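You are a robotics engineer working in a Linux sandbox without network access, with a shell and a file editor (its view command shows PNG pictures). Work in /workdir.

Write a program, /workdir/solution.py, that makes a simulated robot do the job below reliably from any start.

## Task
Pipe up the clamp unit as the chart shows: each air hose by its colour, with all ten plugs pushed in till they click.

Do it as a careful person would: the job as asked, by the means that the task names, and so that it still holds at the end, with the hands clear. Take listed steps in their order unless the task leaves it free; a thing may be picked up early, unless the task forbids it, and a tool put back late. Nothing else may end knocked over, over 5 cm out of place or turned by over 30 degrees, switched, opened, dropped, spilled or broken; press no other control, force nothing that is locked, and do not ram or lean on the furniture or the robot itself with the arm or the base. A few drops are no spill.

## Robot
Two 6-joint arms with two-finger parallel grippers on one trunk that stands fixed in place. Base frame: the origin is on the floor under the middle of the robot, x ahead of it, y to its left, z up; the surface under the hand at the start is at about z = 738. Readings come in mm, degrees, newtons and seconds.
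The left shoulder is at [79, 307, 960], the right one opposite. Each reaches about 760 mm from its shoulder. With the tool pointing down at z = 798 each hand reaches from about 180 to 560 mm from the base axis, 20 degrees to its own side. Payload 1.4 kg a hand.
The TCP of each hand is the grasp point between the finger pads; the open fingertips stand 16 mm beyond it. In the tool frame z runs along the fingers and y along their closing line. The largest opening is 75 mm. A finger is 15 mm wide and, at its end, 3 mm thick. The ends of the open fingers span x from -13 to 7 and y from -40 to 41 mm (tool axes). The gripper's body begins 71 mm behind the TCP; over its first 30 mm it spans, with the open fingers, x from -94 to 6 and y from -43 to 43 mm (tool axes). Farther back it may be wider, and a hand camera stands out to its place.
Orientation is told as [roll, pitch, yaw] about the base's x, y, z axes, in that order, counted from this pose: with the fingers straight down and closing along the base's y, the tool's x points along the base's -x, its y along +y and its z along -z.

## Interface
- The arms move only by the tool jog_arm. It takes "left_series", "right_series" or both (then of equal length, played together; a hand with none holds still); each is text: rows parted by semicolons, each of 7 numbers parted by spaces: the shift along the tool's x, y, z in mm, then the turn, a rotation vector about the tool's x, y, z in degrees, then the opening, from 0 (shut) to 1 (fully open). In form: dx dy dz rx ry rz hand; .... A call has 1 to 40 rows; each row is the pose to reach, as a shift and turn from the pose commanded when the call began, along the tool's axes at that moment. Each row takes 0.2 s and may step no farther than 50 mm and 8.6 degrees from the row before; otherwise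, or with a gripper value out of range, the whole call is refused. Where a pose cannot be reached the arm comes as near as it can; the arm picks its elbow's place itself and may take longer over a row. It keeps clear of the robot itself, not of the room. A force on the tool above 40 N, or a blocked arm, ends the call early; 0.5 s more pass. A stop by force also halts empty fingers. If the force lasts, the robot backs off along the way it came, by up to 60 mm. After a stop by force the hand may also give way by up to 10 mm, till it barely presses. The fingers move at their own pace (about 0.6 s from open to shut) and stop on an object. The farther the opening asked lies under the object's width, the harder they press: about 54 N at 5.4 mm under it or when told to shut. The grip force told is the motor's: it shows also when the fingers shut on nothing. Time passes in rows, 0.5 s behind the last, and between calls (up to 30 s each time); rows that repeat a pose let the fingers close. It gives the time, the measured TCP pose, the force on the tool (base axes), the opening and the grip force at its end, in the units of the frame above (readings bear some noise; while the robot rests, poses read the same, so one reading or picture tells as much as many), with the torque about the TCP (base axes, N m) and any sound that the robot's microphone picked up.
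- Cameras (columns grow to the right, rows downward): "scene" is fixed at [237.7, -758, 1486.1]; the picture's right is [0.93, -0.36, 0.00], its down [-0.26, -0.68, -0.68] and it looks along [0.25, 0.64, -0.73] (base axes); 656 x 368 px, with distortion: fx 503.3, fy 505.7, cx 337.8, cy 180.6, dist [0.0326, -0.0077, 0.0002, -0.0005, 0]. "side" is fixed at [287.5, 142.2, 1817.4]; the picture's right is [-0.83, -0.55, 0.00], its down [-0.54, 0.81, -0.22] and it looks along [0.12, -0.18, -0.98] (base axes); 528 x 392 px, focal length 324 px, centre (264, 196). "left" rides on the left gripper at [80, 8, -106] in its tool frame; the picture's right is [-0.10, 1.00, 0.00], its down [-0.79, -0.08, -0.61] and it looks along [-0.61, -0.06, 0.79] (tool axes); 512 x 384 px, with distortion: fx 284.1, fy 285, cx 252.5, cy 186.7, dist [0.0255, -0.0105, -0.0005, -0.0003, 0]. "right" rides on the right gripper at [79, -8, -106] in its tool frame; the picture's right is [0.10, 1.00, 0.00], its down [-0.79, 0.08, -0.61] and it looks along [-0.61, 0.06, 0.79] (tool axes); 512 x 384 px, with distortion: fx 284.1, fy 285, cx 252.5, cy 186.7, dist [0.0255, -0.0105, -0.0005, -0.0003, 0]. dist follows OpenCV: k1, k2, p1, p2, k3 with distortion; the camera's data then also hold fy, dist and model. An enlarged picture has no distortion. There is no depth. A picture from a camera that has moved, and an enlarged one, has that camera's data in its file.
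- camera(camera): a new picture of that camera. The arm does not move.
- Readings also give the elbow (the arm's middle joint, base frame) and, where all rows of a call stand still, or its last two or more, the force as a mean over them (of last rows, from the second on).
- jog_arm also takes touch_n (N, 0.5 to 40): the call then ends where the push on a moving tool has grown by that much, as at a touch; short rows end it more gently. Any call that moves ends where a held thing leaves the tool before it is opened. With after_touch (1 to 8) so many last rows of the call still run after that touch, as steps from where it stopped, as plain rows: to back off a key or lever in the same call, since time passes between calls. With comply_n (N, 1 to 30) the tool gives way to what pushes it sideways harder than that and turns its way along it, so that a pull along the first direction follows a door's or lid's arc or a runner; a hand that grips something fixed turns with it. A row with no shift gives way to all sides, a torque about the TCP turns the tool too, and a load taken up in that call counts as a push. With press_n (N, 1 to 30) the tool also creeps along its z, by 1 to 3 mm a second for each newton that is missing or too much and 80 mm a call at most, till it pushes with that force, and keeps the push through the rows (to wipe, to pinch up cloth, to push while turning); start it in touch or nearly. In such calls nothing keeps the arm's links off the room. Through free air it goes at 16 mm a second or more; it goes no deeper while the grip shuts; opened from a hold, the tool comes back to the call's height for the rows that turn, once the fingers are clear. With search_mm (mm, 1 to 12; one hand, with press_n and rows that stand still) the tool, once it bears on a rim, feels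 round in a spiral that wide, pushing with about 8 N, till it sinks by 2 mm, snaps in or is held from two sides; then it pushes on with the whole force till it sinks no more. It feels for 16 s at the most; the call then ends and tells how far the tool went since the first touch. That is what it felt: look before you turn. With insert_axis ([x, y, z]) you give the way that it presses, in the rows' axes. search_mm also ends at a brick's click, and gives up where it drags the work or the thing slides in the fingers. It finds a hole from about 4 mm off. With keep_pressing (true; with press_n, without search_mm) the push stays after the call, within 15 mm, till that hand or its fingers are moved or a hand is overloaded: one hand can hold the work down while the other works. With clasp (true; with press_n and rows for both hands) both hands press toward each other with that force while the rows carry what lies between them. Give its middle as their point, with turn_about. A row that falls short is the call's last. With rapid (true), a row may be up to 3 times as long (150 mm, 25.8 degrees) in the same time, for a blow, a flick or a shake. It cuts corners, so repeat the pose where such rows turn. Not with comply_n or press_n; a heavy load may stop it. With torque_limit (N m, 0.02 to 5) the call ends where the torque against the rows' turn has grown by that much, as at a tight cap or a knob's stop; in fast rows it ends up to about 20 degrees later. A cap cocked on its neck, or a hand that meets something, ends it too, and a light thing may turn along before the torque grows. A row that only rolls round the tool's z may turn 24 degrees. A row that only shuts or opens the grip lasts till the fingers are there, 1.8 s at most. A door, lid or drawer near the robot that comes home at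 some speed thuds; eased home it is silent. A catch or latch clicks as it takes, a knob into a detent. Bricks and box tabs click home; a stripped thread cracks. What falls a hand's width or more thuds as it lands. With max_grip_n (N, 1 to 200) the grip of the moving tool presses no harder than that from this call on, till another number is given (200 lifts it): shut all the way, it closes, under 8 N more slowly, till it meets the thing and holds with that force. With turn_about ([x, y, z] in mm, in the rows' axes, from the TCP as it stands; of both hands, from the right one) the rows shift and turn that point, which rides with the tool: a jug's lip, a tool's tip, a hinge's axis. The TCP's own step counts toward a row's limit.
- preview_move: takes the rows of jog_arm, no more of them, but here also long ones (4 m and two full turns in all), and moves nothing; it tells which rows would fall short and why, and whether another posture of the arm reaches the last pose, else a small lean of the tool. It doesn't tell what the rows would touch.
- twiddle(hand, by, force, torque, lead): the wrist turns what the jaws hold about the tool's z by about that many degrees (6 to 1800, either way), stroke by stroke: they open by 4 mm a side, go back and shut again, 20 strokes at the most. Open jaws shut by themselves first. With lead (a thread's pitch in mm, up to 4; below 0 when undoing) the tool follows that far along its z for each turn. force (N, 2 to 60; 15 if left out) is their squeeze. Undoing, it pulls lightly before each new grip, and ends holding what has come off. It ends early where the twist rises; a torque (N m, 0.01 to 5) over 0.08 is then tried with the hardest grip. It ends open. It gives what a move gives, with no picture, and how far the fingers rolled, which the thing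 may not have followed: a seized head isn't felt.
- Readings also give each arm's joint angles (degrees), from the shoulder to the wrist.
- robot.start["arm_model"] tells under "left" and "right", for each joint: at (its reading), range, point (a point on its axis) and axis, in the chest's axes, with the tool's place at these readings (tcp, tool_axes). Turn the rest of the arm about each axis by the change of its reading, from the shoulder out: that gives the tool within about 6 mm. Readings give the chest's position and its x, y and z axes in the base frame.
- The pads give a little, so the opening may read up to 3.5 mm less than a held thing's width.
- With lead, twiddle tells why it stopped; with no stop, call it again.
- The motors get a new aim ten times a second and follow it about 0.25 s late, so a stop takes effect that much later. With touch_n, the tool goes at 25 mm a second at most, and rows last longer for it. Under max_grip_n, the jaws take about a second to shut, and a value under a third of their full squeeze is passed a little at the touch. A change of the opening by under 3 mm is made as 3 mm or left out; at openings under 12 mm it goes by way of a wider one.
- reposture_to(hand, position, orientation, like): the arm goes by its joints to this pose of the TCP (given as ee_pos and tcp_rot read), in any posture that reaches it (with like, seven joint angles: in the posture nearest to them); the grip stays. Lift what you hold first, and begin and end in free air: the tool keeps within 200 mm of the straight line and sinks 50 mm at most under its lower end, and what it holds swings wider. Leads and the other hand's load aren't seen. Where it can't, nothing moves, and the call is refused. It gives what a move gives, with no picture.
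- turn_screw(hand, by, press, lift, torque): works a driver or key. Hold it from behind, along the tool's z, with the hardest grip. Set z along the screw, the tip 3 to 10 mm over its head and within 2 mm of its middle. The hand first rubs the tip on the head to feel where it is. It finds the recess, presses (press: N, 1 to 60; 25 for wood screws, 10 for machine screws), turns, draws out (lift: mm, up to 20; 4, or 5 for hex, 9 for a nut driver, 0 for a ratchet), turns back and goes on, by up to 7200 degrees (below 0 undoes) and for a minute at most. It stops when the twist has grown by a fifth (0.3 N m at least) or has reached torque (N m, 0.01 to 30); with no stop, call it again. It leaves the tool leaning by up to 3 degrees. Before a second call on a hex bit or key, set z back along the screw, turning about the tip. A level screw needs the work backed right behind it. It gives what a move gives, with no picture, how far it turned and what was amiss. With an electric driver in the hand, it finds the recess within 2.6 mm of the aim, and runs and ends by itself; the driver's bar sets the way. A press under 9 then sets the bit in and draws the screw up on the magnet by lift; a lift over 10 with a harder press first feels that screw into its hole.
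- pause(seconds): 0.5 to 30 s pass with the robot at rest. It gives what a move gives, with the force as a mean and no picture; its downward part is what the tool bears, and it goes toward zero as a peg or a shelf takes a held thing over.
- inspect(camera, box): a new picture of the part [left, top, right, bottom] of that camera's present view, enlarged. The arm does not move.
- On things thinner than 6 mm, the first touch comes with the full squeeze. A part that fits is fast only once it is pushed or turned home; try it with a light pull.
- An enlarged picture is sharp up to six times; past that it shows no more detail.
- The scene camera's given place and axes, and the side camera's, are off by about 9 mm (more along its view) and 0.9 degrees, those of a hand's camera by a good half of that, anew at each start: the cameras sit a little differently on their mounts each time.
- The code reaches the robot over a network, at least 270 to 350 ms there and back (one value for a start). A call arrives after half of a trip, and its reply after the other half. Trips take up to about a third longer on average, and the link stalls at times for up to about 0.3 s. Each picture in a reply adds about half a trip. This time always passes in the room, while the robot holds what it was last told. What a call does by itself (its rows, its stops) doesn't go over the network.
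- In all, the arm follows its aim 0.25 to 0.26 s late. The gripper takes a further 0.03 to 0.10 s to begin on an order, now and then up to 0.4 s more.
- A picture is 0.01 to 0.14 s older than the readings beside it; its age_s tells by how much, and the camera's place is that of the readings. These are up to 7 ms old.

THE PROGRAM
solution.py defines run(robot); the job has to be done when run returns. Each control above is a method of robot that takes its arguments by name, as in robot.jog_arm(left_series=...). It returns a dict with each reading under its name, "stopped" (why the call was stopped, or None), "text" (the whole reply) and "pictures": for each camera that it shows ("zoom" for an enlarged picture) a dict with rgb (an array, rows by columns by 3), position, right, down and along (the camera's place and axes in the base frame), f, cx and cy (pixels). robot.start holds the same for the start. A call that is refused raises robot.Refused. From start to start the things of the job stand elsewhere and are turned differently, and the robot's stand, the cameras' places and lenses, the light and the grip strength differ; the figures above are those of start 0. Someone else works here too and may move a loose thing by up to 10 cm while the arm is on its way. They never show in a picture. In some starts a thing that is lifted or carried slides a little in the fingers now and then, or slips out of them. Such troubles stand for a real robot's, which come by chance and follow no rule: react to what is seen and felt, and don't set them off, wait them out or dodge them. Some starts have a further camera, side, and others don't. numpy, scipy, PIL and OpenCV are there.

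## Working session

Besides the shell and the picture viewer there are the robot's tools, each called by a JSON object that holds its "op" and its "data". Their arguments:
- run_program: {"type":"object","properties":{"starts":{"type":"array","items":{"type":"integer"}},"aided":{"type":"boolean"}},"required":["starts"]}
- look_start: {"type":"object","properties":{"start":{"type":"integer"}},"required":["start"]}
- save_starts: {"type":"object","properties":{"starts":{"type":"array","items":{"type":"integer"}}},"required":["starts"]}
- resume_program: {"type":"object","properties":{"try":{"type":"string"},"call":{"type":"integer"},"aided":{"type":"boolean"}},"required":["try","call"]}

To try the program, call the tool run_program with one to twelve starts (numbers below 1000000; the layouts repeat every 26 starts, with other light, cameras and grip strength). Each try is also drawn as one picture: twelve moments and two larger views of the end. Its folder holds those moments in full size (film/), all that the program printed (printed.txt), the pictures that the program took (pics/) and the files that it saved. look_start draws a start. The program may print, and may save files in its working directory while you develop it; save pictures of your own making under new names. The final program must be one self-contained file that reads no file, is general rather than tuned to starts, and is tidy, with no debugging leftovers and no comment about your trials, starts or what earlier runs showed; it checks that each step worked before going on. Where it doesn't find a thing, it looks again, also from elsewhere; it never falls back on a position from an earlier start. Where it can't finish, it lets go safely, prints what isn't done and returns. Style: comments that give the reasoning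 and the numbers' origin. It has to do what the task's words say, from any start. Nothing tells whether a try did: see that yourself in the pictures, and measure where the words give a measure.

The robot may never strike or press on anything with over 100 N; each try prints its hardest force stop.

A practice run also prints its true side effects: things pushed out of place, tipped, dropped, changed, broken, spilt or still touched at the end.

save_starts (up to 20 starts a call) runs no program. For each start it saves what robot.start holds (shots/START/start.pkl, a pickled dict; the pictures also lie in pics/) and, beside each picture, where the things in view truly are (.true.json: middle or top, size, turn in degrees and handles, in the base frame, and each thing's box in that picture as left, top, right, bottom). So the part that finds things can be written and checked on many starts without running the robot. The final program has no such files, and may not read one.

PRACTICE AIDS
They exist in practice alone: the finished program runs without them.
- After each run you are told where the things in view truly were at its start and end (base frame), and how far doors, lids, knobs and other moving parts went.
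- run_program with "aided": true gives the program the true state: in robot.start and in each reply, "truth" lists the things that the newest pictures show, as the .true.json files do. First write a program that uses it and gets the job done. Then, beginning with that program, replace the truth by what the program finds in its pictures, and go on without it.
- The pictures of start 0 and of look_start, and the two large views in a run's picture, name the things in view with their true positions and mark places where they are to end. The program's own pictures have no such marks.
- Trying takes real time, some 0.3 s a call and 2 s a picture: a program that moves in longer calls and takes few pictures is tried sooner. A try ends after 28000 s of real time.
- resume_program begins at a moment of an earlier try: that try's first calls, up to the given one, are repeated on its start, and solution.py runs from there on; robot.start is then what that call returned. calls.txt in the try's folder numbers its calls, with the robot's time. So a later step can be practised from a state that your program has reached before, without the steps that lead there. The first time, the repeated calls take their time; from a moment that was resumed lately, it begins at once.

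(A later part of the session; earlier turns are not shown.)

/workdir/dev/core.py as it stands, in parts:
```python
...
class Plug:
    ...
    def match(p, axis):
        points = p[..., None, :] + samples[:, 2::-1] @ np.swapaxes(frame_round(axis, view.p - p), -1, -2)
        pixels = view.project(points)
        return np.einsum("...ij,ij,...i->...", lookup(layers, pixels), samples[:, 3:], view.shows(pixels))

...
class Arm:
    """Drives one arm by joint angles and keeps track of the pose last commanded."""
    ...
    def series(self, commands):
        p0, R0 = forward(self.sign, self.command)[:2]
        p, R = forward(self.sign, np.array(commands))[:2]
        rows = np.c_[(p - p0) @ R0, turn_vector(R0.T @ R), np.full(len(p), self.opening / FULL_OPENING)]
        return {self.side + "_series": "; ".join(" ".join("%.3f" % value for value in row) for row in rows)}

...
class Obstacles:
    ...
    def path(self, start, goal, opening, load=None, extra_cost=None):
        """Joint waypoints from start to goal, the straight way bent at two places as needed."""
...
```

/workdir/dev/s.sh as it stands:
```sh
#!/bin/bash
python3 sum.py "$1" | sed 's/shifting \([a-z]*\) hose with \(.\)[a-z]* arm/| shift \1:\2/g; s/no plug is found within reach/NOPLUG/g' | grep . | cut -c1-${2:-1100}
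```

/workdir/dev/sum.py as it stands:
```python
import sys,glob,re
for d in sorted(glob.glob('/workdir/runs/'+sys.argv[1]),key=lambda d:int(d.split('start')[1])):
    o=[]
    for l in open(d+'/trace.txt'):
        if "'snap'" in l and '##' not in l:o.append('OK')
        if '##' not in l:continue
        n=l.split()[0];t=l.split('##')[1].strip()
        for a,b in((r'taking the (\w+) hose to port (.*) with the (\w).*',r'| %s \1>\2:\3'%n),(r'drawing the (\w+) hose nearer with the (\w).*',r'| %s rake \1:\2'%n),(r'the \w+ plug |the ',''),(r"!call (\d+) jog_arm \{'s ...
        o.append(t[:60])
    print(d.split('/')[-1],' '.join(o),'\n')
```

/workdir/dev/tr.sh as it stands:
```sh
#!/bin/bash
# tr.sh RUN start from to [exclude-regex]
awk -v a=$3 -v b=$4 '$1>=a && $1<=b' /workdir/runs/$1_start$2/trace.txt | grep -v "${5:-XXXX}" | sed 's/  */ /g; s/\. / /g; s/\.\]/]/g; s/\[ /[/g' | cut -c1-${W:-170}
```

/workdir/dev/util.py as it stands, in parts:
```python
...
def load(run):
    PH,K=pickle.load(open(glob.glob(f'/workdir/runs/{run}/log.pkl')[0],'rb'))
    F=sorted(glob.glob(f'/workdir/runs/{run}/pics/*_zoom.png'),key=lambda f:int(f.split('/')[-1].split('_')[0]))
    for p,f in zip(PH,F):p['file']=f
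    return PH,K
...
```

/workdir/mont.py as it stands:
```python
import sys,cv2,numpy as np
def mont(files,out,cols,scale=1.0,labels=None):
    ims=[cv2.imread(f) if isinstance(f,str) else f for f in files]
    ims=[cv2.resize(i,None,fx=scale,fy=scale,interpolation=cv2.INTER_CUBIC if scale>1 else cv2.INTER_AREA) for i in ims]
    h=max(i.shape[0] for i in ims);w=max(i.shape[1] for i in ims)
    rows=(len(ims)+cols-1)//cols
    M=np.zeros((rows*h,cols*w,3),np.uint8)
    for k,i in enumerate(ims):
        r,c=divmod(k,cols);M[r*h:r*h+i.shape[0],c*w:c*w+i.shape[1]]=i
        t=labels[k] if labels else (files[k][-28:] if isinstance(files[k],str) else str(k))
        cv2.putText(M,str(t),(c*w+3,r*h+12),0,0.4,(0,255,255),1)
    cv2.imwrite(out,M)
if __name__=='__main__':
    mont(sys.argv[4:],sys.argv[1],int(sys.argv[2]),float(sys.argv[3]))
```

{"op": "run_program", "data": {"starts": [511,537,574,505,8,320,554,580,547,571,502,530]}}

```text
start 511: the program ran to its end; ended at 2105 s after 1022 calls; force stops 0; side effects: none; picture: runs/048_start511/film.png
truly, at the start (base frame, mm): black air hose middle [660.0, 36.0, 752.0]; black hose plug middle [564.0, 171.0, 755.0], turned 27.0 degrees; black hose plug middle [757.0, -99.0, 755.0], turned 22.0 degrees; blue air hose middle [627.0, 125.0, 752.0]; blue hose plug middle [531.0, 260.0, 755.0], turned 84.0 degrees; blue hose plug middle [723.0, -11.0, 755.0], turned 51.0 degrees; red air hose middle [675.0, 95.0, 754.0]; red hose plug middle [554.0, 209.0, 756.0], turned -41.0 degrees; red hose plug middle [785.0, -28.0, 755.0], turned 51.0 degrees; yellow air hose middle [609.0, 219.0, 752.0]; yellow hose plug middle [493.0, 338.0, 755.0], turned 41.0 degrees; yellow hose plug middle [725.0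, 100.0, 755.0], turned 39.0 degrees; green air hose middle [752.0, 151.0, 752.0]; green hose plug middle [659.0, 288.0, 755.0], turned 25.0 degrees; green hose plug middle [845.0, 13.0, 755.0], turned 21.0 degrees; bronze element middle [261.0, 464.0, 769.0], turned -54.0 degrees
truly, at the end (base frame, mm): black air hose middle [685.0, -10.0, 752.0]; black hose plug middle [580.0, 118.0, 755.0], turned 40.0 degrees; black hose plug middle [789.0, -140.0, 755.0], turned 38.0 degrees; blue air hose middle [425.0, 151.0, 876.0]; blue hose plug middle [438.0, 70.0, 793.0], turned 162.0 degrees; blue hose plug middle [415.0, 230.0, 793.0], turned -60.0 degrees; red air hose middle [477.0, 89.0, 882.0]; red hose plug middle [466.0, 33.0, 793.0], turned -39.0 degrees; red hose plug middle [474.0, 149.0, 793.0], turned 106.0 degrees; yellow air hose middle [574.0, 198.0, 752.0]; yellow hose plug middle [492.0, 343.0, 755.0], turned 32.0 degrees; yellow hose plug middle [646.0, 49.0, 755.0], turned 26.0 degrees; green air hose middle [694.0, -58.0, 823.0]; green hose plug middle [692.0, -150.0, 793.0], turned 116.0 degrees; green hose plug middle [616.0, 53.0, 759.0], turned 40.0 degrees; bronze element middle [261.0, 464.0, 769.0], turned -54.0 degrees
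^^^^^^^^^^^^^^^^^^^^^^^^^^^^^^^^^^^^^
KeyboardInterrupt: time is up
seated 5 sim 2101 cpu 505 real 4301 pics 569

start 537: the program ran to its end; ended at 2177 s after 1211 calls; force stops 0; side effects: ah green hose a on the floor; ah green hose b on the floor; picture: runs/048_start537/film.png
truly, at the start (base frame, mm): black air hose middle [660.0, 36.0, 752.0]; black hose plug middle [564.0, 171.0, 755.0], turned 27.0 degrees; black hose plug middle [757.0, -99.0, 755.0], turned 22.0 degrees; blue air hose middle [627.0, 125.0, 752.0]; blue hose plug middle [531.0, 260.0, 755.0], turned 84.0 degrees; blue hose plug middle [723.0, -11.0, 755.0], turned 51.0 degrees; red air hose middle [675.0, 95.0, 753.0]; red hose plug middle [554.0, 209.0, 755.0], turned -41.0 degrees; red hose plug middle [785.0, -28.0, 755.0], turned 51.0 degrees; yellow air hose middle [609.0, 219.0, 752.0]; yellow hose plug middle [493.0, 338.0, 755.0], turned 41.0 degrees; yellow hose plug middle [725.0, 100.0, 755.0], turned 39.0 degrees; green air hose middle [752.0, 151.0, 752.0]; green hose plug middle [659.0, 288.0, 755.0], turned 25.0 degrees; green hose plug middle [845.0, 13.0, 755.0], turned 21.0 degrees; bronze element middle [261.0, 464.0, 768.0], turned -54.0 degrees
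truly, at the end (base frame, mm): black air hose middle [521.0, 38.0, 883.0]; black hose plug middle [493.0, -5.0, 792.0], turned 30.0 degrees; black hose plug middle [543.0, 75.0, 792.0], turned 17.0 degrees; blue air hose middle [428.0, 152.0, 877.0]; blue hose plug middle [438.0, 70.0, 792.0], turned 51.0 degrees; blue hose plug middle [415.0, 230.0, 792.0], turned 59.0 degrees; red air hose middle [473.0, 91.0, 881.0]; red hose plug middle [466.0, 33.0, 792.0], turned 27.0 degrees; red hose plug middle [474.0, 149.0, 792.0], turned 46.0 degrees; yellow air hose middle [580.0, -53.0, 881.0]; yellow hose plug middle [520.0, -42.0, 792.0], turned 23.0 degrees; yellow hose plug middle [633.0, -69.0, 792.0], turned 44.0 degrees; green air hose middle [378.0, -346.0, 16.0]; green hose plug middle [331.0, -203.0, 16.0], turned -125.0 degrees; green hose plug middle [339.0, -486.0, 16.0], turned -62.0 degrees; bronze element middle [261.0, 464.0, 768.0], turned -54.0 degrees
seated 8 sim 2177 cpu 436 real 4072 pics 709

start 574: the program ran to its end; ended at 2056 s after 1030 calls; force stops 0; side effects: ah green hose a is still touched; picture: runs/048_start574/film.png
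truly, at the start (base frame, mm): black air hose middle [647.0, 60.0, 749.0]; black hose plug middle [538.0, 186.0, 752.0], turned 31.0 degrees; black hose plug middle [755.0, -65.0, 752.0], turned 28.0 degrees; blue air hose middle [588.0, 235.0, 749.0]; blue hose plug middle [496.0, 373.0, 752.0], turned 32.0 degrees; blue hose plug middle [672.0, 92.0, 752.0], turned 29.0 degrees; red air hose middle [645.0, 156.0, 752.0]; red hose plug middle [507.0, 248.0, 752.0], turned -28.0 degrees; red hose plug middle [765.0, 42.0, 752.0], turned 37.0 degrees; yellow air hose middle [666.0, 205.0, 749.0]; yellow hose plug middle [553.0, 327.0, 752.0], turned 37.0 degrees; yellow hose plug middle [778.0, 83.0, 752.0], turned 34.0 degrees; green air hose middle [775.0, 164.0, 749.0]; green hose plug middle [650.0, 273.0, 752.0], turned 39.0 degrees; green hose plug middle [899.0, 54.0, 752.0], turned 35.0 degrees; bronze element middle [218.0, 462.0, 765.0], turned -49.0 degrees
truly, at the end (base frame, mm): black air hose middle [514.0, 58.0, 880.0]; black hose plug middle [489.0, 14.0, 789.0], turned 45.0 degrees; black hose plug middle [532.0, 98.0, 789.0], turned 48.0 degrees; blue air hose middle [416.0, 164.0, 873.0]; blue hose plug middle [428.0, 84.0, 789.0], turned 44.0 degrees; blue hose plug middle [392.0, 241.0, 789.0], turned 63.0 degrees; red air hose middle [461.0, 107.0, 879.0]; red hose plug middle [459.0, 49.0, 789.0], turned 29.0 degrees; red hose plug middle [457.0, 165.0, 789.0], turned 77.0 degrees; yellow air hose middle [580.0, -30.0, 879.0]; yellow hose plug middle [519.0, -20.0, 789.0], turned 34.0 degrees; yellow hose plug middle [634.0, -38.0, 789.0], turned 70.0 degrees; green air hose middle [785.0, -59.0, 813.0]; green hose plug middle [699.0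, -114.0, 791.0], turned -15.0 degrees; green hose plug middle [893.0, 46.0, 754.0], turned 51.0 degrees; bronze element middle [218.0, 462.0, 765.0], turned -49.0 degrees
^^^^^^^^^^^^^^^^^^^^^^^^^^^^^^^^^^^^^
KeyboardInterrupt: time is up
seated 8 sim 2056 cpu 527 real 4302 pics 585

start 505: the program ran to its end; ended at 2231 s after 1175 calls; force stops 0; side effects: none; picture: runs/048_start505/film.png
truly, at the start (base frame, mm): black air hose middle [632.0, -88.0, 748.0]; black hose plug middle [524.0, 38.0, 751.0], turned 31.0 degrees; black hose plug middle [741.0, -214.0, 751.0], turned 27.0 degrees; blue air hose middle [562.0, 50.0, 748.0]; blue hose plug middle [466.0, 185.0, 751.0], turned 50.0 degrees; blue hose plug middle [658.0, -86.0, 751.0], turned 49.0 degrees; red air hose middle [734.0, -124.0, 748.0]; red hose plug middle [626.0, 2.0, 751.0], turned 45.0 degrees; red hose plug middle [842.0, -251.0, 751.0], turned 32.0 degrees; yellow air hose middle [573.0, 107.0, 755.0]; yellow hose plug middle [483.0, 246.0, 751.0], turned -68.0 degrees; yellow hose plug middle [642.0, -43.0, 757.0], turned -69.0 degrees; green air hose middle [668.0, 23.0, 748.0]; green hose plug middle [538.0, 127.0, 751.0], turned 75.0 degrees; green hose plug middle [797.0, -81.0, 751.0], turned 54.0 degrees; scrap tray middle [176.0, 464.0, 758.0], turned -51.0 degrees
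truly, at the end (base frame, mm): black air hose middle [631.0, -90.0, 748.0]; black hose plug middle [521.0, 35.0, 751.0], turned 42.0 degrees; black hose plug middle [741.0, -214.0, 751.0], turned 41.0 degrees; blue air hose middle [420.0, 20.0, 847.0]; blue hose plug middle [387.0, 83.0, 788.0], turned 55.0 degrees; blue hose plug middle [419.0, -76.0, 788.0], turned -49.0 degrees; red air hose middle [444.0, -8.0, 838.0]; red hose plug middle [448.0, -112.0, 788.0], turned 139.0 degrees; red hose plug middle [441.0, 125.0, 759.0], turned 53.0 degrees; yellow air hose middle [595.0, 124.0, 748.0]; yellow hose plug middle [502.0, 262.0, 751.0], turned 35.0 degrees; yellow hose plug middle [675.0, -21.0, 751.0], turned 26.0 degrees; green air hose middle [650.0, 5.0, 751.0]; green hose plug middle [566.0, 147.0, 751.0], turned -143.0 degrees; green hose plug middle [742.0, -133.0, 751.0], turned 36.0 degrees; bronze element middle [223.0, 309.0, 764.0], turned -51.0 degrees
^^^^^^^^^^^^^^^^^^^^^^^^^^^^^^^^^^^^^
KeyboardInterrupt: time is up
seated 3 sim 2221 cpu 500 real 4302 pics 728

start 8: the program ran to its end; ended at 1792 s after 953 calls; force stops 0; side effects: ah yellow hose is still touched; picture: runs/048_start8/film.png
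truly, at the start (base frame, mm): black air hose middle [358.0, -309.0, 746.0]; black hose plug middle [392.0, -147.0, 749.0], turned -21.0 degrees; black hose plug middle [325.0, -472.0, 749.0], turned -25.0 degrees; blue air hose middle [432.0, -82.0, 746.0]; blue hose plug middle [453.0, 83.0, 749.0], turned -16.0 degrees; blue hose plug middle [411.0, -246.0, 749.0], turned -17.0 degrees; red air hose middle [429.0, -279.0, 746.0]; red hose plug middle [452.0, -115.0, 749.0], turned -18.0 degrees; red hose plug middle [405.0, -443.0, 749.0], turned -19.0 degrees; yellow air hose middle [500.0, -139.0, 746.0]; yellow hose plug middle [528.0, 25.0, 749.0], turned -16.0 degrees; yellow hose plug middle [471.0, -302.0, 749.0], turned -19.0 degrees; green air hose middle [466.0, -209.0, 746.0]; green hose plug middle [491.0, -45.0, 749.0], turned -18.0 degrees; green hose plug middle [441.0, -373.0, 749.0], turned -22.0 degrees; bronze element middle [408.0, 311.0, 762.0], turned -101.0 degrees
truly, at the end (base frame, mm): black air hose middle [358.0, -314.0, 746.0]; black hose plug middle [391.0, -151.0, 749.0], turned -7.0 degrees; black hose plug middle [322.0, -476.0, 749.0], turned -11.0 degrees; blue air hose middle [432.0, -82.0, 746.0]; blue hose plug middle [453.0, 83.0, 749.0], turned -7.0 degrees; blue hose plug middle [411.0, -246.0, 749.0], turned -7.0 degrees; red air hose middle [435.0, -279.0, 746.0]; red hose plug middle [452.0, -115.0, 749.0], turned -3.0 degrees; red hose plug middle [405.0, -443.0, 749.0], turned -12.0 degrees; yellow air hose middle [185.0, -300.0, 848.0]; yellow hose plug middle [154.0, -322.0, 759.0], turned 27.0 degrees; yellow hose plug middle [212.0, -222.0, 788.0], turned 118.0 degrees; green air hose middle [217.0,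 -345.0, 866.0]; green hose plug middle [203.0, -267.0, 787.0], turned -107.0 degrees; green hose plug middle [249.0, -422.0, 786.0], turned -165.0 degrees; bronze element middle [408.0, 311.0, 762.0], turned -101.0 degrees
^^^^^^^^^^^^^^^^^^^^^^^^^^^^^^^^^^^^^
KeyboardInterrupt: time is up
seated 2 sim 1758 cpu 485 real 4302 pics 638

start 320: the program ran to its end; ended at 1727 s after 886 calls; force stops 9, the hardest at 60 N; side effects: none; picture: runs/048_start320/film.png
truly, at the start (base frame, mm): black air hose middle [358.0, -309.0, 741.0]; black hose plug middle [392.0, -147.0, 745.0], turned -21.0 degrees; black hose plug middle [325.0, -472.0, 745.0], turned -25.0 degrees; blue air hose middle [432.0, -82.0, 741.0]; blue hose plug middle [453.0, 83.0, 745.0], turned -16.0 degrees; blue hose plug middle [411.0, -246.0, 745.0], turned -17.0 degrees; red air hose middle [429.0, -279.0, 741.0]; red hose plug middle [452.0, -115.0, 745.0], turned -18.0 degrees; red hose plug middle [405.0, -443.0, 745.0], turned -19.0 degrees; yellow air hose middle [500.0, -139.0, 741.0]; yellow hose plug middle [528.0, 25.0, 745.0], turned -16.0 degrees; yellow hose plug middle [471.0, -302.0, 745.0], turned -19.0 degrees; green air hose middle [466.0, -209.0, 741.0]; green hose plug middle [491.0, -45.0, 745.0], turned -18.0 degrees; green hose plug middle [441.0, -373.0, 745.0], turned -22.0 degrees; bronze element middle [408.0, 311.0, 758.0], turned -101.0 degrees
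truly, at the end (base frame, mm): black air hose middle [382.0, -312.0, 741.0]; black hose plug middle [395.0, -148.0, 745.0], turned 4.0 degrees; black hose plug middle [327.0, -466.0, 745.0], turned -26.0 degrees; blue air hose middle [434.0, -82.0, 741.0]; blue hose plug middle [453.0, 83.0, 745.0], turned -8.0 degrees; blue hose plug middle [419.0, -247.0, 745.0], turned -5.0 degrees; red air hose middle [430.0, -279.0, 741.0]; red hose plug middle [454.0, -115.0, 745.0], turned -8.0 degrees; red hose plug middle [405.0, -443.0, 745.0], turned -8.0 degrees; yellow air hose middle [369.0, -261.0, 785.0]; yellow hose plug middle [322.0, -306.0, 753.0], turned 99.0 degrees; yellow hose plug middle [327.0, -288.0, 749.0], turned 39.0 degrees; green air hose middle [259.0, -330.0, 815.0]; green hose plug middle [249.0, -421.0, 785.0], turned 35.0 degrees; green hose plug middle [353.0, -257.0, 750.0], turned 88.0 degrees; bronze element middle [408.0, 311.0, 758.0], turned -101.0 degrees
seated 0 sim 1726 cpu 422 real 4250 pics 510

start 554: the program ran to its end; ended at 1805 s after 887 calls; force stops 0; side effects: none; picture: runs/048_start554/film.png
truly, at the start (base frame, mm): black air hose middle [358.0, -309.0, 740.0]; black hose plug middle [392.0, -147.0, 743.0], turned -21.0 degrees; black hose plug middle [325.0, -472.0, 743.0], turned -25.0 degrees; blue air hose middle [432.0, -82.0, 740.0]; blue hose plug middle [453.0, 83.0, 743.0], turned -16.0 degrees; blue hose plug middle [411.0, -246.0, 743.0], turned -17.0 degrees; red air hose middle [428.0, -279.0, 740.0]; red hose plug middle [452.0, -115.0, 743.0], turned -18.0 degrees; red hose plug middle [405.0, -443.0, 743.0], turned -19.0 degrees; yellow air hose middle [500.0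, -139.0, 740.0]; yellow hose plug middle [528.0, 24.0, 743.0], turned -16.0 degrees; yellow hose plug middle [471.0, -303.0, 743.0], turned -19.0 degrees; green air hose middle [466.0, -209.0, 740.0]; green hose plug middle [491.0, -45.0, 743.0], turned -18.0 degrees; green hose plug middle [440.0, -373.0, 743.0], turned -22.0 degrees; bronze element middle [408.0, 311.0, 757.0], turned -101.0 degrees
truly, at the end (base frame, mm): black air hose middle [262.0, -181.0, 870.0]; black hose plug middle [221.0, -177.0, 781.0], turned -109.0 degrees; black hose plug middle [313.0, -160.0, 781.0], turned 5.0 degrees; blue air hose middle [295.0, -32.0, 864.0]; blue hose plug middle [239.0, -86.0, 781.0], turned -103.0 degrees; blue hose plug middle [340.0, 39.0, 781.0], turned 54.0 degrees; red air hose middle [276.0, -109.0, 867.0]; red hose plug middle [229.0, -132.0, 781.0], turned -101.0 degrees; red hose plug middle [321.0, -59.0, 781.0], turned 40.0 degrees; yellow air hose middle [251.0, -270.0, 868.0]; yellow hose plug middle [212.0, -222.0, 781.0], turned -104.0 degrees; yellow hose plug middle [268.0, -324.0, 781.0], turned 101.0 degrees; green air hose middle [229.0, -342.0, 862.0]; green hose plug middle [249.0, -422.0, 781.0], turned 19.0 degrees; green hose plug middle [203.0, -267.0, 781.0], turned 37.0 degrees; bronze element middle [408.0, 311.0, 757.0], turned -101.0 degrees
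seated 10 sim 1775 cpu 403 real 3867 pics 478

start 580: the program ran to its end; ended at 1848 s after 905 calls; force stops 3, the hardest at 55 N; side effects: none; picture: runs/048_start580/film.png
truly, at the start (base frame, mm): black air hose middle [358.0, -309.0, 740.0]; black hose plug middle [392.0, -147.0, 743.0], turned -21.0 degrees; black hose plug middle [325.0, -472.0, 743.0], turned -25.0 degrees; blue air hose middle [432.0, -82.0, 740.0]; blue hose plug middle [453.0, 83.0, 743.0], turned -16.0 degrees; blue hose plug middle [411.0, -246.0, 743.0], turned -17.0 degrees; red air hose middle [429.0, -279.0, 740.0]; red hose plug middle [452.0, -115.0, 743.0], turned -18.0 degrees; red hose plug middle [405.0, -443.0, 743.0], turned -19.0 degrees; yellow air hose middle [500.0, -139.0, 740.0]; yellow hose plug middle [528.0, 25.0, 743.0], turned -16.0 degrees; yellow hose plug middle [471.0, -302.0, 743.0], turned -19.0 degrees; green air hose middle [466.0, -209.0, 740.0]; green hose plug middle [491.0, -45.0, 743.0], turned -18.0 degrees; green hose plug middle [441.0, -373.0, 743.0], turned -22.0 degrees; bronze element middle [408.0, 311.0, 756.0], turned -101.0 degrees
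truly, at the end (base frame, mm): black air hose middle [466.0, 4.0, 740.0]; black hose plug middle [556.0, 144.0, 743.0], turned -34.0 degrees; black hose plug middle [379.0, -137.0, 743.0], turned -32.0 degrees; blue air hose middle [477.0, -55.0, 740.0]; blue hose plug middle [573.0, 79.0, 743.0], turned -42.0 degrees; blue hose plug middle [410.0, -206.0, 743.0], turned -18.0 degrees; red air hose middle [492.0, -275.0, 740.0]; red hose plug middle [488.0, -110.0, 743.0], turned 9.0 degrees; red hose plug middle [456.0, -435.0, 743.0], turned -20.0 degrees; yellow air hose middle [315.0, -205.0, 811.0]; yellow hose plug middle [460.0, -176.0, 746.0], turned -117.0 degrees; yellow hose plug middle [212.0, -222.0, 780.0], turned 157.0 degrees; green air hose middle [240.0, -346.0, 862.0]; green hose plug middle [203.0, -267.0, 781.0], turned -78.0 degrees; green hose plug middle [249.0, -421.0, 782.0], turned -109.0 degrees; bronze element middle [408.0, 311.0, 756.0], turned -101.0 degrees
^^^^^^^^^^^^^^^^^^^^^^^^^^^^^^^^^^^^^
KeyboardInterrupt: time is up
seated 2 sim 1841 cpu 472 real 4301 pics 519

start 547: the program ran to its end; ended at 1557 s after 774 calls; force stops 0; side effects: none; picture: runs/048_start547/film.png
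truly, at the start (base frame, mm): black air hose middle [476.0, -430.0, 753.0]; black hose plug middle [583.0, -303.0, 756.0], turned -50.0 degrees; black hose plug middle [370.0, -557.0, 756.0], turned -53.0 degrees; blue air hose middle [570.0, -345.0, 753.0]; blue hose plug middle [674.0, -216.0, 756.0], turned -48.0 degrees; blue hose plug middle [466.0, -475.0, 756.0], turned -49.0 degrees; red air hose middle [521.0, -484.0, 753.0]; red hose plug middle [615.0, -347.0, 756.0], turned -45.0 degrees; red hose plug middle [426.0, -620.0, 756.0], turned -46.0 degrees; yellow air hose middle [592.0, -419.0, 753.0]; yellow hose plug middle [684.0, -281.0, 756.0], turned -40.0 degrees; yellow hose plug middle [499.0, -556.0, 756.0], turned -43.0 degrees; green air hose middle [587.0, -493.0, 753.0]; green hose plug middle [693.0, -366.0, 756.0], turned -52.0 degrees; green hose plug middle [480.0, -620.0, 756.0], turned -58.0 degrees; hose chart middle [699.0, -572.0, 881.0], turned -127.0 degrees
truly, at the end (base frame, mm): black air hose middle [428.0, -294.0, 885.0]; black hose plug middle [471.0, -307.0, 794.0], turned 140.0 degrees; black hose plug middle [382.0, -278.0, 794.0], turned 123.0 degrees; blue air hose middle [518.0, -176.0, 878.0]; blue hose plug middle [591.0, -146.0, 794.0], turned 107.0 degrees; blue hose plug middle [441.0, -207.0, 794.0], turned 140.0 degrees; red air hose middle [470.0, -237.0, 883.0]; red hose plug middle [526.0, -222.0, 794.0], turned 152.0 degrees; red hose plug middle [412.0, -242.0, 794.0], turned 135.0 degrees; yellow air hose middle [354.0, -381.0, 882.0]; yellow hose plug middle [353.0, -429.0, 794.0], turned 113.0 degrees; yellow hose plug middle [353.0, -313.0, 794.0], turned 119.0 degrees; green air hose middle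 [304.0, -428.0, 878.0]; green hose plug middle [289.0, -506.0, 794.0], turned 169.0 degrees; green hose plug middle [323.0, -348.0, 794.0], turned 113.0 degrees
seated 10 sim 1525 cpu 316 real 3490 pics 401

start 571: the program ran to its end; ended at 1397 s after 685 calls; force stops 0; side effects: none; picture: runs/048_start571/film.png
truly, at the start (base frame, mm): black air hose middle [459.0, -495.0, 751.0]; black hose plug middle [555.0, -359.0, 754.0], turned -45.0 degrees; black hose plug middle [364.0, -630.0, 754.0], turned -48.0 degrees; blue air hose middle [556.0, -413.0, 751.0]; blue hose plug middle [653.0, -279.0, 754.0], turned -45.0 degrees; blue hose plug middle [459.0, -548.0, 754.0], turned -46.0 degrees; red air hose middle [532.0, -483.0, 751.0]; red hose plug middle [636.0, -354.0, 754.0], turned -49.0 degrees; red hose plug middle [426.0, -611.0, 754.0], turned -50.0 degrees; yellow air hose middle [609.0, -418.0, 751.0]; yellow hose plug middle [702.0, -280.0, 754.0], turned -40.0 degrees; yellow hose plug middle [515.0, -555.0, 754.0], turned -43.0 degrees; green air hose middle [565.0, -537.0, 751.0]; green hose plug middle [684.0, -421.0, 754.0], turned -55.0 degrees; green hose plug middle [446.0, -653.0, 754.0], turned -59.0 degrees
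truly, at the end (base frame, mm): black air hose middle [422.0, -344.0, 882.0]; black hose plug middle [467.0, -354.0, 791.0], turned 165.0 degrees; black hose plug middle [378.0, -324.0, 791.0], turned 125.0 degrees; blue air hose middle [517.0, -229.0, 875.0]; blue hose plug middle [587.0, -193.0, 791.0], turned -140.0 degrees; blue hose plug middle [437.0, -254.0, 791.0], turned 117.0 degrees; red air hose middle [465.0, -285.0, 880.0]; red hose plug middle [523.0, -270.0, 791.0], turned 173.0 degrees; red hose plug middle [407.0, -289.0, 791.0], turned 105.0 degrees; yellow air hose middle [351.0, -428.0, 879.0]; yellow hose plug middle [349.0, -476.0, 791.0], turned 83.0 degrees; yellow hose plug middle [348.0, -360.0, 792.0], turned 139.0 degrees; green air hose middle [295.0, -481.0, 873.0]; green hose plug middle [319.0, -395.0, 792.0], turned 164.0 degrees; green hose plug middle [284.0, -552.0, 791.0], turned 6.0 degrees
seated 10 sim 1363 cpu 287 real 3115 pics 354

start 502: the program ran to its end; ended at 1961 s after 948 calls; force stops 0; side effects: none; picture: runs/048_start502/film.png
truly, at the start (base frame, mm): black air hose middle [593.0, -152.0, 749.0]; black hose plug middle [627.0, 11.0, 752.0], turned -21.0 degrees; black hose plug middle [560.0, -315.0, 752.0], turned -25.0 degrees; blue air hose middle [667.0, 75.0, 749.0]; blue hose plug middle [688.0, 240.0, 752.0], turned -16.0 degrees; blue hose plug middle [646.0, -89.0, 752.0], turned -17.0 degrees; red air hose middle [664.0, -122.0, 749.0]; red hose plug middle [687.0, 43.0, 752.0], turned -18.0 degrees; red hose plug middle [640.0, -286.0, 752.0], turned -19.0 degrees; yellow air hose middle [735.0, 18.0, 749.0]; yellow hose plug middle [763.0, 182.0, 752.0],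 turned -16.0 degrees; yellow hose plug middle [706.0, -145.0, 752.0], turned -19.0 degrees; green air hose middle [701.0, -52.0, 749.0]; green hose plug middle [726.0, 113.0, 752.0], turned -18.0 degrees; green hose plug middle [676.0, -216.0, 752.0], turned -22.0 degrees; bronze element middle [643.0, 468.0, 766.0], turned -101.0 degrees
truly, at the end (base frame, mm): black air hose middle [508.0, -11.0, 881.0]; black hose plug middle [548.0, -3.0, 790.0], turned 170.0 degrees; black hose plug middle [456.0, -19.0, 790.0], turned 159.0 degrees; blue air hose middle [533.0, 128.0, 873.0]; blue hose plug middle [474.0, 71.0, 790.0], turned -34.0 degrees; blue hose plug middle [575.0, 196.0, 790.0], turned 61.0 degrees; red air hose middle [517.0, 54.0, 878.0]; red hose plug middle [556.0, 98.0, 790.0], turned -125.0 degrees; red hose plug middle [464.0, 25.0, 790.0], turned 177.0 degrees; yellow air hose middle [478.0, -117.0, 879.0]; yellow hose plug middle [503.0, -167.0, 790.0], turned 178.0 degrees; yellow hose plug middle [447.0, -65.0, 790.0], turned 166.0 degrees; green air hose middle [472.0, -184.0, 865.0]; green hose plug middle [484.0, -265.0, 790.0], turned 116.0 degrees; green hose plug middle [438.0, -110.0, 790.0], turned 136.0 degrees
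seated 10 sim 1937 cpu 676 real 4262 pics 571

start 530: the program ran to its end; ended at 1685 s after 838 calls; force stops 0; side effects: none; picture: runs/048_start530/film.png
truly, at the start (base frame, mm): black air hose middle [434.0, -201.0, 744.0]; black hose plug middle [479.0, -42.0, 747.0], turned -23.0 degrees; black hose plug middle [389.0, -361.0, 747.0], turned 149.0 degrees; blue air hose middle [471.0, -274.0, 744.0]; blue hose plug middle [481.0, -108.0, 747.0], turned -5.0 degrees; blue hose plug middle [463.0, -440.0, 747.0], turned -3.0 degrees; red air hose middle [478.0, -199.0, 749.0]; red hose plug middle [535.0, -44.0, 747.0], turned -18.0 degrees; red hose plug middle [390.0, -337.0, 762.0], turned 95.0 degrees; yellow air hose middle [542.0, -157.0, 744.0]; yellow hose plug middle [573.0, 6.0, 747.0], turned -17.0 degrees; yellow hose plug middle [511.0, -321.0, 747.0], turned -20.0 degrees; green air hose middle [547.0, -315.0, 744.0]; green hose plug middle [582.0, -153.0, 747.0], turned -22.0 degrees; green hose plug middle [512.0, -477.0, 747.0], turned -25.0 degrees; bronze element middle [502.0, 338.0, 760.0], turned -105.0 degrees
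truly, at the end (base frame, mm): black air hose middle [337.0, -130.0, 876.0]; black hose plug middle [379.0, -126.0, 785.0], turned 144.0 degrees; black hose plug middle [285.0, -138.0, 784.0], turned -146.0 degrees; blue air hose middle [363.0, 11.0, 869.0]; blue hose plug middle [418.0, 71.0, 784.0], turned 155.0 degrees; blue hose plug middle [309.0, -49.0, 784.0], turned -138.0 degrees; red air hose middle [349.0, -72.0, 872.0]; red hose plug middle [297.0, -93.0, 784.0], turned -73.0 degrees; red hose plug middle [393.0, -26.0, 785.0], turned 27.0 degrees; yellow air hose middle [305.0, -230.0, 873.0]; yellow hose plug middle [274.0, -182.0, 784.0], turned 14.0 degrees; yellow hose plug middle [324.0, -287.0, 784.0], turned -65.0 degrees; green air hose middle [274.0, -307.0, 867.0]; green hose plug middle [262.0, -227.0, 784.0], turned -127.0 degrees; green hose plug middle [299.0, -384.0, 784.0], turned -102.0 degrees
seated 10 sim 1653 cpu 412 real 3699 pics 473
```

```bash
cd /workdir/dev; cp -r ../src ../v/src048; ./s.sh '048_*' 1500
```

```text
048_start8 | 67 green>FB:r fingers do not get round green plug | 95 green>FB:r fingers do not get round green plug | 125 green>FB:r OK beginning green hose afresh | 196 green>FB:r pop@209 OK | 265 green>4:l fingers do not get round green plug | 292 green>4:l something keeps from port 4 OK | 365 yellow>FA:r OK beginning yellow hose afresh | 433 yellow>3:l sticks in its port | 467 yellow>3:l sticks in its port | 498 yellow>3:l sticks in its port | 531 yellow>3:l pop@542 OK beginning yellow hose afresh | 658 yellow>FA:r fingers do not hold yellow plug: they are 21.4 mm apart | 726 yellow>FA:r fingers do not hold yellow plug: they are 26.2 mm apart | 784 yellow>FA:r fingers do not hold yellow plug: they are 26.5 mm apart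 | 841 yellow>FA:r fingers do not hold yellow plug: they are 25.8 mm apart | 900 yellow>FA:l yellow hose does not come up not done: black into OUT, black into P, red into CB, red int TIME UP 
048_start320 | 69 yellow>FA:r OK | 130 yellow>3:l OK | 178 green>FB:r OK | shift green:r is not seen where it was | shift green:r is not seen where it was beginning green hose afresh | 358 green>FB:r sticks in its port !call 382 jog_arm {'right hand out of reach, approached as f | 405 green>FB:r pop@420 OK | shift green:l | 503 green>4:l something keeps from port 4 !call 543 jog_arm {'left hand out of reach, approached as fa something keeps from port 4 something keeps from port 4 does not go into port 4 | 578 green>4:l fingers do not get round green plug | 611 green>4:l !call 638 jog_arm {'left hand out of reach, approached as fa !call 641 jog_arm {'left hand out of reach, approached as fa !call 644 jog_arm {'left hand out of reach, approached as fa something keeps from port 4 !call 651 jog_arm {'left hand out of reach, approached as fa something keeps from port 4 !call 664 jog_arm {'left hand out of reach, approached as fa !call 671 jog_arm {'left hand out of reach, approached as fa something keeps from port 4 does not go into port 4 | 688 green>4:l !call 706 jog_arm {'left hand out of reach, approached as fa !call 711 jog_arm {'left hand out of reach, approached as fa !call 714 jog_arm {'left hand out of reach, approached as fa something keeps from port 4 !call 721 jog_arm {'left hand out of reach, approached as fa !call 726 jog_arm {'left hand out of reach, approached as fa !call 729 jog_arm {'left hand out of reach, approached as fa something keeps from port 4 !call 736 j
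048_start502 | 77 red>2:r OK | 136 red>CB:l OK | 189 black>P:r OK | 250 black>OUT:r OK | 322 rake yellow:l | shift blue:l | 388 blue>1:l OK | 461 blue>CA:l OK | shift green:r | 538 green>4:r OK | 600 green>FB:r OK | 644 rake yellow:r NOPLUG NOPLUG NOPLUG NOPLUG | shift yellow:r | 822 yellow>3:r OK | 877 yellow>FA:r OK all ten plugs have clicked in 
048_start505 | 100 blue>1:l OK | 166 blue>CA:l fingers do not hold blue plug: they are 4.0 mm apart fingers do not hold blue plug: they are 4.0 mm apart blue hose could not be laid down blue hose could not be laid down blue hose could not be laid down blue hose could not be laid down | shift blue:l is not seen where it was | 244 blue>CA:l fingers do not get round blue plug | shift blue:r | 300 blue>CA:l is not seen where it was | 322 blue>CA:l fingers do not get round blue plug beginning blue hose afresh | 359 blue>1:r pop@375 OK | shift blue:l is not seen where it was | 466 blue>CA:l cannot be taken as it lies | shift blue:r cannot be taken as it lies | 503 blue>CA:l cannot be taken as it lies beginning blue hose afresh | 539 blue>CA:r pop@555 OK | 612 blue>1:r OK | shift green:l fingers do not get round green plug | shift red:r | 721 red>2:l fingers do not get round red plug | 744 red>2:l fingers do not get round red plug | 767 red>2:l fingers do not get round red plug | 790 red>2:r OK | 849 red>CB:l fingers do not get round red plug | 871 red>CB:l fingers do not get round red plug | shift red:r | 931 red>CB:l fingers do not get round red plug | 953 red>CB:l fingers do not get round red plug | 975 red>CB:l fingers do not get round red plug beginning red hose afresh | 1009 red>2:l is not seen where it was | 1028 red>2:r pop@1046 OK | 1106 red>CB:l fingers do not get round red plug | 1129 red>CB:l fingers do not get round red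 plug | 1152 red>CB:l fingers do not get round red 
048_start511 | shift red:l | shift blue:l thud@121 | 141 blue>1:l OK | 203 blue>CA:l OK | 253 rake green:l | shift green:l fingers do not get round green plug | 308 red>2:l OK | 369 red>CB:l OK | 418 green>4:l OK beginning green hose afresh | 570 green>FB:r pop@588 OK beginning green hose afresh | 681 green>FB:r sticks in its port | 712 green>FB:r sticks in its port | 740 green>FB:r sticks in its port | 771 green>FB:r sticks in its port | 799 green>FB:r pop@817 OK beginning green hose afresh | 902 green>FB:r sticks in its port | 931 green>FB:r pop@946 OK | 1011 green>4:l cannot be taken as it lies not done: black into OUT, black into P, yellow into FA, yell TIME UP 
048_start530 | shift green:r | 100 green>4:l OK | 164 green>FB:r OK | shift yellow:r | 270 yellow>3:l OK | shift yellow:l | 356 yellow>FA:r OK | shift black:l | 467 black>P:l OK | 522 black>OUT:l OK | shift red:r | 602 red>2:l OK | 654 red>CB:l OK | shift blue:r | 732 blue>1:l OK | 779 blue>CA:l OK all ten plugs have clicked in 
048_start537 | shift red:l fingers do not hold red plug: they are 20.1 mm apart | 92 rake green:l | shift green:l | 152 green>4:l OK beginning green hose afresh | 223 green>FB:r pop@240 no room for right arm to lift hose | shift green:l green hose does not come up thud, thud, thud, thud@329 | shift blue:l | 415 blue>1:l OK | 486 blue>CA:l OK | 541 yellow>3:l OK | 602 yellow>FA:l OK | shift red:l fingers do not hold red plug: they are 24.3 mm apart | shift red:l fingers do not hold red plug: they are 22.8 mm apart | shift black:l | 760 black>P:l OK | 824 black>OUT:l OK | shift red:l | 912 red>2:l OK | 970 red>CB:l OK NOPLUG NOPLUG NOPLUG NOPLUG NOPLUG NOPLUG not done: green into FB, green into 4 
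048_start547 | 65 blue>1:r OK | 120 blue>CA:r has turned too far in fingers has turned too far in fingers has turned too far in fingers does not go into port CA | 210 blue>CA:r has turned too far in fingers something keeps from port CA OK | 309 red>2:r OK | 367 red>CB:r OK | 413 black>P:r OK | 465 black>OUT:r OK | shift green:r | 543 yellow>3:r OK | 597 yellow>FA:r OK | 641 green>4:r OK | 714 green>FB:r OK all ten plugs have clicked in 
048_start554 | 64 green>FB:r OK beginning green hose afresh | 146 green>FB:r pop@157 OK | 206 green>4:l fingers do not get round green plug | 231 green>4:l something keeps from port 4 OK | 313 yellow>FA:r OK | shift yellow:l | 403 yellow>3:l OK | shift black:r | 500 black>P:l OK | shift black:r | 581 black>OUT:l did not click in port OUT OK | shift red:r | 682 red>2:l OK | 737 red>CB:l OK | 778 blue>1:l OK | 828 blue>CA:l OK all ten plugs have clicked in 
048_start571 | 65 red>2:r OK | 134 red>CB:r OK | 190 black>P:r OK | 249 black>OUT:r OK | 305 blue>1:r OK | 375 blue>CA:r OK | 418 yellow>3:r OK | 486 yellow>FA:r OK | shift green:r | 567 green>4:r OK | 618 green>FB:r green hose holds hand back OK all ten plugs have clicked in 
048_start574 | shift yellow:l | 97 yellow>3:l OK | 152 yellow>FA:l fingers do not get round yellow plug | 179 yellow>FA:l OK | shift red:l | 268 blue>1:l OK | 332 blue>CA:l OK | 378 red>2:l OK | 434 red>CB:l OK | shift black:l | 514 black>P:l OK | 569 black>OUT:l OK | 614 rake green:l | 623 rake green:l | shift green:l | 665 green>4:l OK beginning green hose afresh | 724 green>FB:r pop@741 OK | 810 green>4:r is not seen where it was | 831 green>4:r is not seen where it was | 852 green>4:r is not seen where it was beginning green hose afresh | 887 green>FB:r pop@901 OK beginning green hose afresh | 995 green>FB:r sticks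 in its port | 1018 green>FB:r TIME UP 
048_start580 | 71 green>FB:r !call 138 jog_arm {'right hand out of reach, approached as f has turned too far in fingers cannot be set in as it is held | 166 green>FB:r OK | shift green:r cannot be taken as it lies beginning green hose afresh | 269 green>FB:r pop@280 OK | 329 green>4:l has turned too far in fingers something keeps from port 4 OK | 482 yellow>FA:r OK beginning yellow hose afresh | 551 yellow>3:l sticks in its port | 583 yellow>3:l sticks in its port | 615 yellow>3:l sticks in its port | 647 yellow>3:l sticks in its port | 678 yellow>3:l sticks in its port | 710 yellow>3:l sticks in its port | 740 yellow>3:l pop@757 OK beginning yellow hose afresh | 824 yellow>FA:r fingers do not get round yellow plug STOP835(force on tool passed i) right arm was stopped on its way STOP839(force on tool passed i) right arm was stopped on its way STOP842(force on tool passed i) right arm was stopped on its way | shift black:r not done: black into OUT, black into P, red into CB, red int TIME UP 
```

```bash
cd /workdir/dev; W=150 ./tr.sh 048 505 721 790 "\[\]\|move go"; cat > e.py <<'E'
from util import *
for r in ('048_start505','044_start505'):
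  PH,K=load(r)
  for s in('left','right'):print(r,s,len(K[s].sightings),K[s].x.round(1))
E
python3 e.py
```

```text
721 1418 choose cost 5/5 op 32 [-3 -0 11.5] [22 59 78 70 97 -17] [138 359 8] sl 62 h 3 {'yellow': ['green']}
721 1418 ## taking the red hose to port 2 with the left arm
723 1431 look #438 p[137.8 360 9.2] tilt 90 az 102 s0.93 in tool [-55.4 10.5 -34.6]
725 1434 look #439 p[137.8 360.2 9.3] tilt 90 az 102 s0.94 in tool [-56.4 10.1 -30.4]
727 1436 look #440 p[138.1 360.2 9.1] tilt 90 az 102 s0.94 in tool [-57.9 11 -30.6]
728 1441 move approach<handle<step 1 l [22 53 76 70 97 -18] [154 328 58] err [14 -23.1 23.5]
730 1441 look #442 p[137.7 360.1 8.9] tilt 90 az 102 s0.94 in tool [-37.3 10.9 -31.1]
730 1441 ## the fingers do not get round the red plug
733 1448 move let_go<handle<step 1 l [22 42 69 75 97 -18] [171 296 148] err [7.5 -9.9 25.6]
743 1451 survey red ['p[203.7 44.5 9.2] tilt 90 az -77 s0.86', 'p[137.9 359.5 8.6] tilt 90 az 103 s0.82']
744 1451 choose cost 64/64 op 32 [-3 -0.3 11.5] [24 58 80 68 101 -14] [138 360 8] sl 62 h 3 {'yellow': ['green']}
744 1451 ## taking the red hose to port 2 with the left arm
746 1464 look #454 p[138.1 360 9.2] tilt 90 az 102 s0.94 in tool [-55.5 12.7 -37.8]
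748 1466 look #455 p[137.8 360 9.2] tilt 90 az 102 s0.93 in tool [-57.8 13.7 -32.7]
750 1469 look #456 p[137.5 359.9 8.9] tilt 90 az 102 s0.93 in tool [-57 11.9 -27.5]
751 1474 move approach<handle<step 1 l [24 52 78 68 101 -14] [152 327 57] err [13.1 -22.8 22 ]
753 1474 look #458 p[138.9 360.8 8.7] tilt 90 az 103 s0.93 in tool [-35.5 10.9 -31.5]
753 1474 ## the fingers do not get round the red plug
756 1480 move let_go<handle<step 1 l [24 41 72 73 101 -14] [166 294 146] err [8.3 -8.2 24.4]
766 1484 survey red ['p[203.6 44.4 9.3] tilt 90 az -77 s0.86', 'p[137.8 359.5 8.6] tilt 90 az 103 s0.82']
767 1484 choose cost 116/116 op 32 [-3 1 11.6] [21 60 76 71 94 -21] [138 360 8] sl 62 h 3 {'yellow': ['green']}
767 1484 ## taking the red hose to port 2 with the left arm
769 1500 look #470 p[138.1 360.2 9.2] tilt 90 az 102 s0.93 in tool [-59.1 7.1 -32.6]
771 1502 look #471 p[137.9 360.1 9.3] tilt 90 az 102 s0.90 in tool [-58.5 7.8 -30 ]
773 1505 look #472 p[137.7 360.4 9.3] tilt 90 az 102 s0.92 in tool [-58 6.9 -27.7]
774 1510 move approach<handle<step 1 l [21 54 74 72 94 -22] [156 329 58] err [14.5 -22.3 23 ]
776 1510 look #474 p[137.7 360.2 8.8] tilt 90 az 102 s0.92 in tool [-37.5 9.5 -30.5]
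776 1510 ## the fingers do not get round the red plug
779 1517 move let_go<handle<step 1 l [20 44 66 78 94 -22] [176 299 145] err [7.4 -9.5 24.9]
789 1520 survey red ['p[203.7 44.5 9.2] tilt 90 az -77 s0.86', 'p[137.9 359.6 8.6] tilt 90 az 103 s0.82']
790 1520 choose cost 140/140 op 32 [-4.6 -4 14.4] [48 82 30 51 60 85] [138 360 8] sl 62 h 3 {'yellow': ['green']}
790 1520 ## taking the red hose to port 2 with the right arm
048_start505 left 9 [ 119.7 -151.4    2.4   -0.3    0.1   38.7    0.     0.1   -0.2    0.6   -0.4    2.6   -7.6   -2.2    2.9    0.1   -0.1   -0. ]
048_start505 right 9 [ 128.1 -146.4   -2.4    0.     0.2   38.8    0.    -0.1    0.3   -1.8   -0.2    1.9    0.1   -5.5    1.6    0.5    0.3    0. ]
044_start505 left 9 [ 119.8 -152.     2.2   -0.4    0.    38.7    0.     0.1   -0.2    0.6   -0.4    2.6   -7.4   -2.1    3.4    0.1   -0.1   -0. ]
044_start505 right 9 [ 128.2 -146.5   -2.6    0.     0.2   38.7    0.    -0.1    0.3   -1.9   -0.2    1.9    0.    -5.5    1.7    0.5    0.4    0. ]
```

```bash
cd /workdir/dev; W=150 ./tr.sh 048 505 176 212 "\[\]"; sed -n 186,200p ../runs/048_start505/calls.txt | cut -c1-200
```

```text
176 353 look #100 p[229 142.6 19.8] tilt 47 az 28 s0.76 in tool [-0.6 -1.2 -0.8]
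178 356 hold #101 [0.1 -1.1 0.1] slant 62.6 y -0.7 s0.53 w16.9
179 360 move raise_hose<set_in<handle 1 l [34 42 117 -38 120 -40] [209 166 71] err [3.6 6.6 -4.1]
181 360 hold #103 [-0 -1 0.8] slant 64.2 y -0.6 s0.60 w16.7
182 368 move go<carry<set_in 1 l [18 16 145 -34 46 -30] [81 247 97] err [3.2 0.4 -1.9]
183 368 carried CLAMP A side 72 False
184 368 hold #105 [0.1 -0.7 0.8] slant 64.6 y -0.4 s0.64 w16.5
185 373 move enter<set_in<handle 1 l [18 23 146 -41 46 -30] [79 249 70] err [0.9 2.4 -5.8]
186 373 hold #106 [-0.5 -0.7 1.1] slant 63.7 y -0.4 s0.60 w16.5
186 373 port [-0.6 0.5 -0.5] f0.69 TIP [-1.6 -0.5 3.6] lean [0.5 0.6] F [0.7 0.3 2.5]
187 376 creep [0 0.7 0 -2.2 0 1.2] err [-1.7 2.3 -4.9]
188 376 hold #107 [-0.2 -0.6 1 ] slant 64.2 y -0.4 s0.60 w16.3
188 376 port [-0.5 0 -0.7] f0.72 TIP [-1.1 -0.2 0.2] lean [0.9 1.4] F [-0.9 -1.6 1.7]
189 380 creep [0 -0.4 0 -0.7 -0.7 -1.8] err [1.4 1.2 -3.2]
190 380 hold #108 [0.3 -0.3 0.8] slant 65.0 y -0.5 s0.59 w15.6
190 380 port [-0.6 0.3 -0.9] f0.64 TIP [-0.7 2.6 1.9] lean [1.4 -0.3] F [-1 -0.3 1.7]
191 384 creep [0 0 0 -0.7 -0.8 0 ] err [1.4 1.1 -1.4]
192 384 hold #109 [0.3 -0.2 0.8] slant 65.0 y -0.4 s0.62 w15.4
192 384 port [-0.6 0.6 -0.5] f0.71 TIP [-0.1 2.7 2.7] lean [1 -0.5] F [-0.9 -1 0.4]
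193 388 creep [0 0 0 -0.5 -0.7 0 ] err [-0 0.6 -0.8]
194 388 hold #110 [0.4 -0.2 0.8] slant 65.0 y -0.4 s0.63 w15.4
194 388 port [-0.6 0.9 -0.5] f0.74 TIP [1 1.3 4 ] lean [0.6 -0.4] F [-0.5 -1.9 -0.7]
195 391 creep [0 1.2 0 0 0 0 ] err [-2.3 -0.6 1.6]
196 393 press 4 True F [-0.6 2.2 8.9] tip z -3.1 lean 1.3
197 393 hold #111 [0.4 -0.2 0.8] slant 65.0 y -0.4 s0.63 w15.2
197 393 port [-0 0.9 -0.3] f0.19 TIP [-0.6 -4.9 -2.8] lean [1.1 0.8] F [-2.3 0 8.9]
198 398 move enter<set_in<handle 1 l [17 20 146 -46 43 -29] [85 237 100] err [6.1 -8.7 24.2]
198 398 ## the fingers do not hold the blue plug: they are 4.0 mm apart
198 398 ## the fingers do not hold the blue plug: they are 4.0 mm apart
198 398 lay p[144.6 264.5 25 ] tilt 45 az 50 s0.63
199 405 move go<lay_down<put_down 1 l [28 23 82 57 72 -63] [108 211 210] err [5.5 -3.2 34.3]
200 410 move lay_down<put_down<handle 2 l [20 31 104 30 69 -73] [160 248 69] err [12.1 -20.9 33 ]
200 410 ## the blue hose could not be laid down
200 410 lay p[172.3 236.8 25 ] tilt 45 az 40 s0.63
201 414 move go<lay_down<put_down 1 l [27 31 70 66 70 -75] [125 192 213] err [3.5 -2.9 37.6]
202 419 move lay_down<put_down<handle 2 l [19 39 89 42 69 -85] [187 219 75] err [11.3 -20.9 39 ]
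202 419 ## the blue hose could not be laid down
202 419 lay p[194.7 204.7 25 ] tilt 45 az 30 s0.63
203 423 move go<lay_down<put_down 1 l [26 39 57 73 67 -86] [138 170 213] err [2.5 -4.6 41.5]
204 428 move lay_down<put_down<handle 2 l [18 50 69 55 68 -96] [210 185 80] err [10.4 -22.5 44.2]
204 428 ## the blue hose could not be laid down
204 428 lay p[218.9 141.7 26 ] tilt 46 az 34 s0.63
205 437 move go<lay_down<put_down 1 l [42 27 109 -25 123 -37] [154 107 213] err [2.5 -4.9 42.9]
206 442 move lay_down<put_down<handle 2 l [33 47 115 -54 115 -40] [220 131 77] err [8.5 -19.4 47.2]
209 448 move let_go<handle<step 1 l [35 32 124 -60 117 -41] [202 142 175] err [6.5 -8 44.7]
209 448 ## the blue hose could not be laid down
210 453 move go<park<work 1 l [10 -59 124 78 81 -11] [4 525 290] err [3.9 6.7 4.6]
186 373.1 s inspect
187 376.4 s jog_arm
188 376.8 s inspect
189 380.2 s jog_arm
190 380.5 s inspect
191 383.9 s jog_arm
192 384.2 s inspect
193 387.5 s jog_arm
194 387.9 s inspect
195 391.2 s jog_arm
196 393.2 s jog_arm
197 394.1 s inspect
198 398.4 s jog_arm
199 404.7 s jog_arm
200 409.8 s jog_arm
```

```bash
cd /workdir; cat > solution.py <<'E'
import sys,re,pickle;sys.path.insert(0,'/workdir/dev')
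import core
from core import *
def run(robot):
    C={c['n']:c for c in pickle.load(open('/workdir/runs/048_start505/log.pkl','rb'))[1]['calls']}
    arm=Arm.__new__(Arm);arm.side='left';arm.sign=-1;arm.opening=0;arm.command=C[195]['cmd'][-1]
    for n in (196,198):
        r=robot.jog_arm(**arm.series(C[n]['cmd']));arm.command=C[n]['cmd'][-1]
        print(n,C[n]['cmd'][[0,-1]].round(1).tolist(),len(C[n]['cmd']),C[n]['q'].round(1),[l for l in r['text'].split('\n') if not re.match('right|chest',l)])
        if n==196:robot.inspect(camera='left',box=[100,100,300,300])
E
```

```text
(no output)
```

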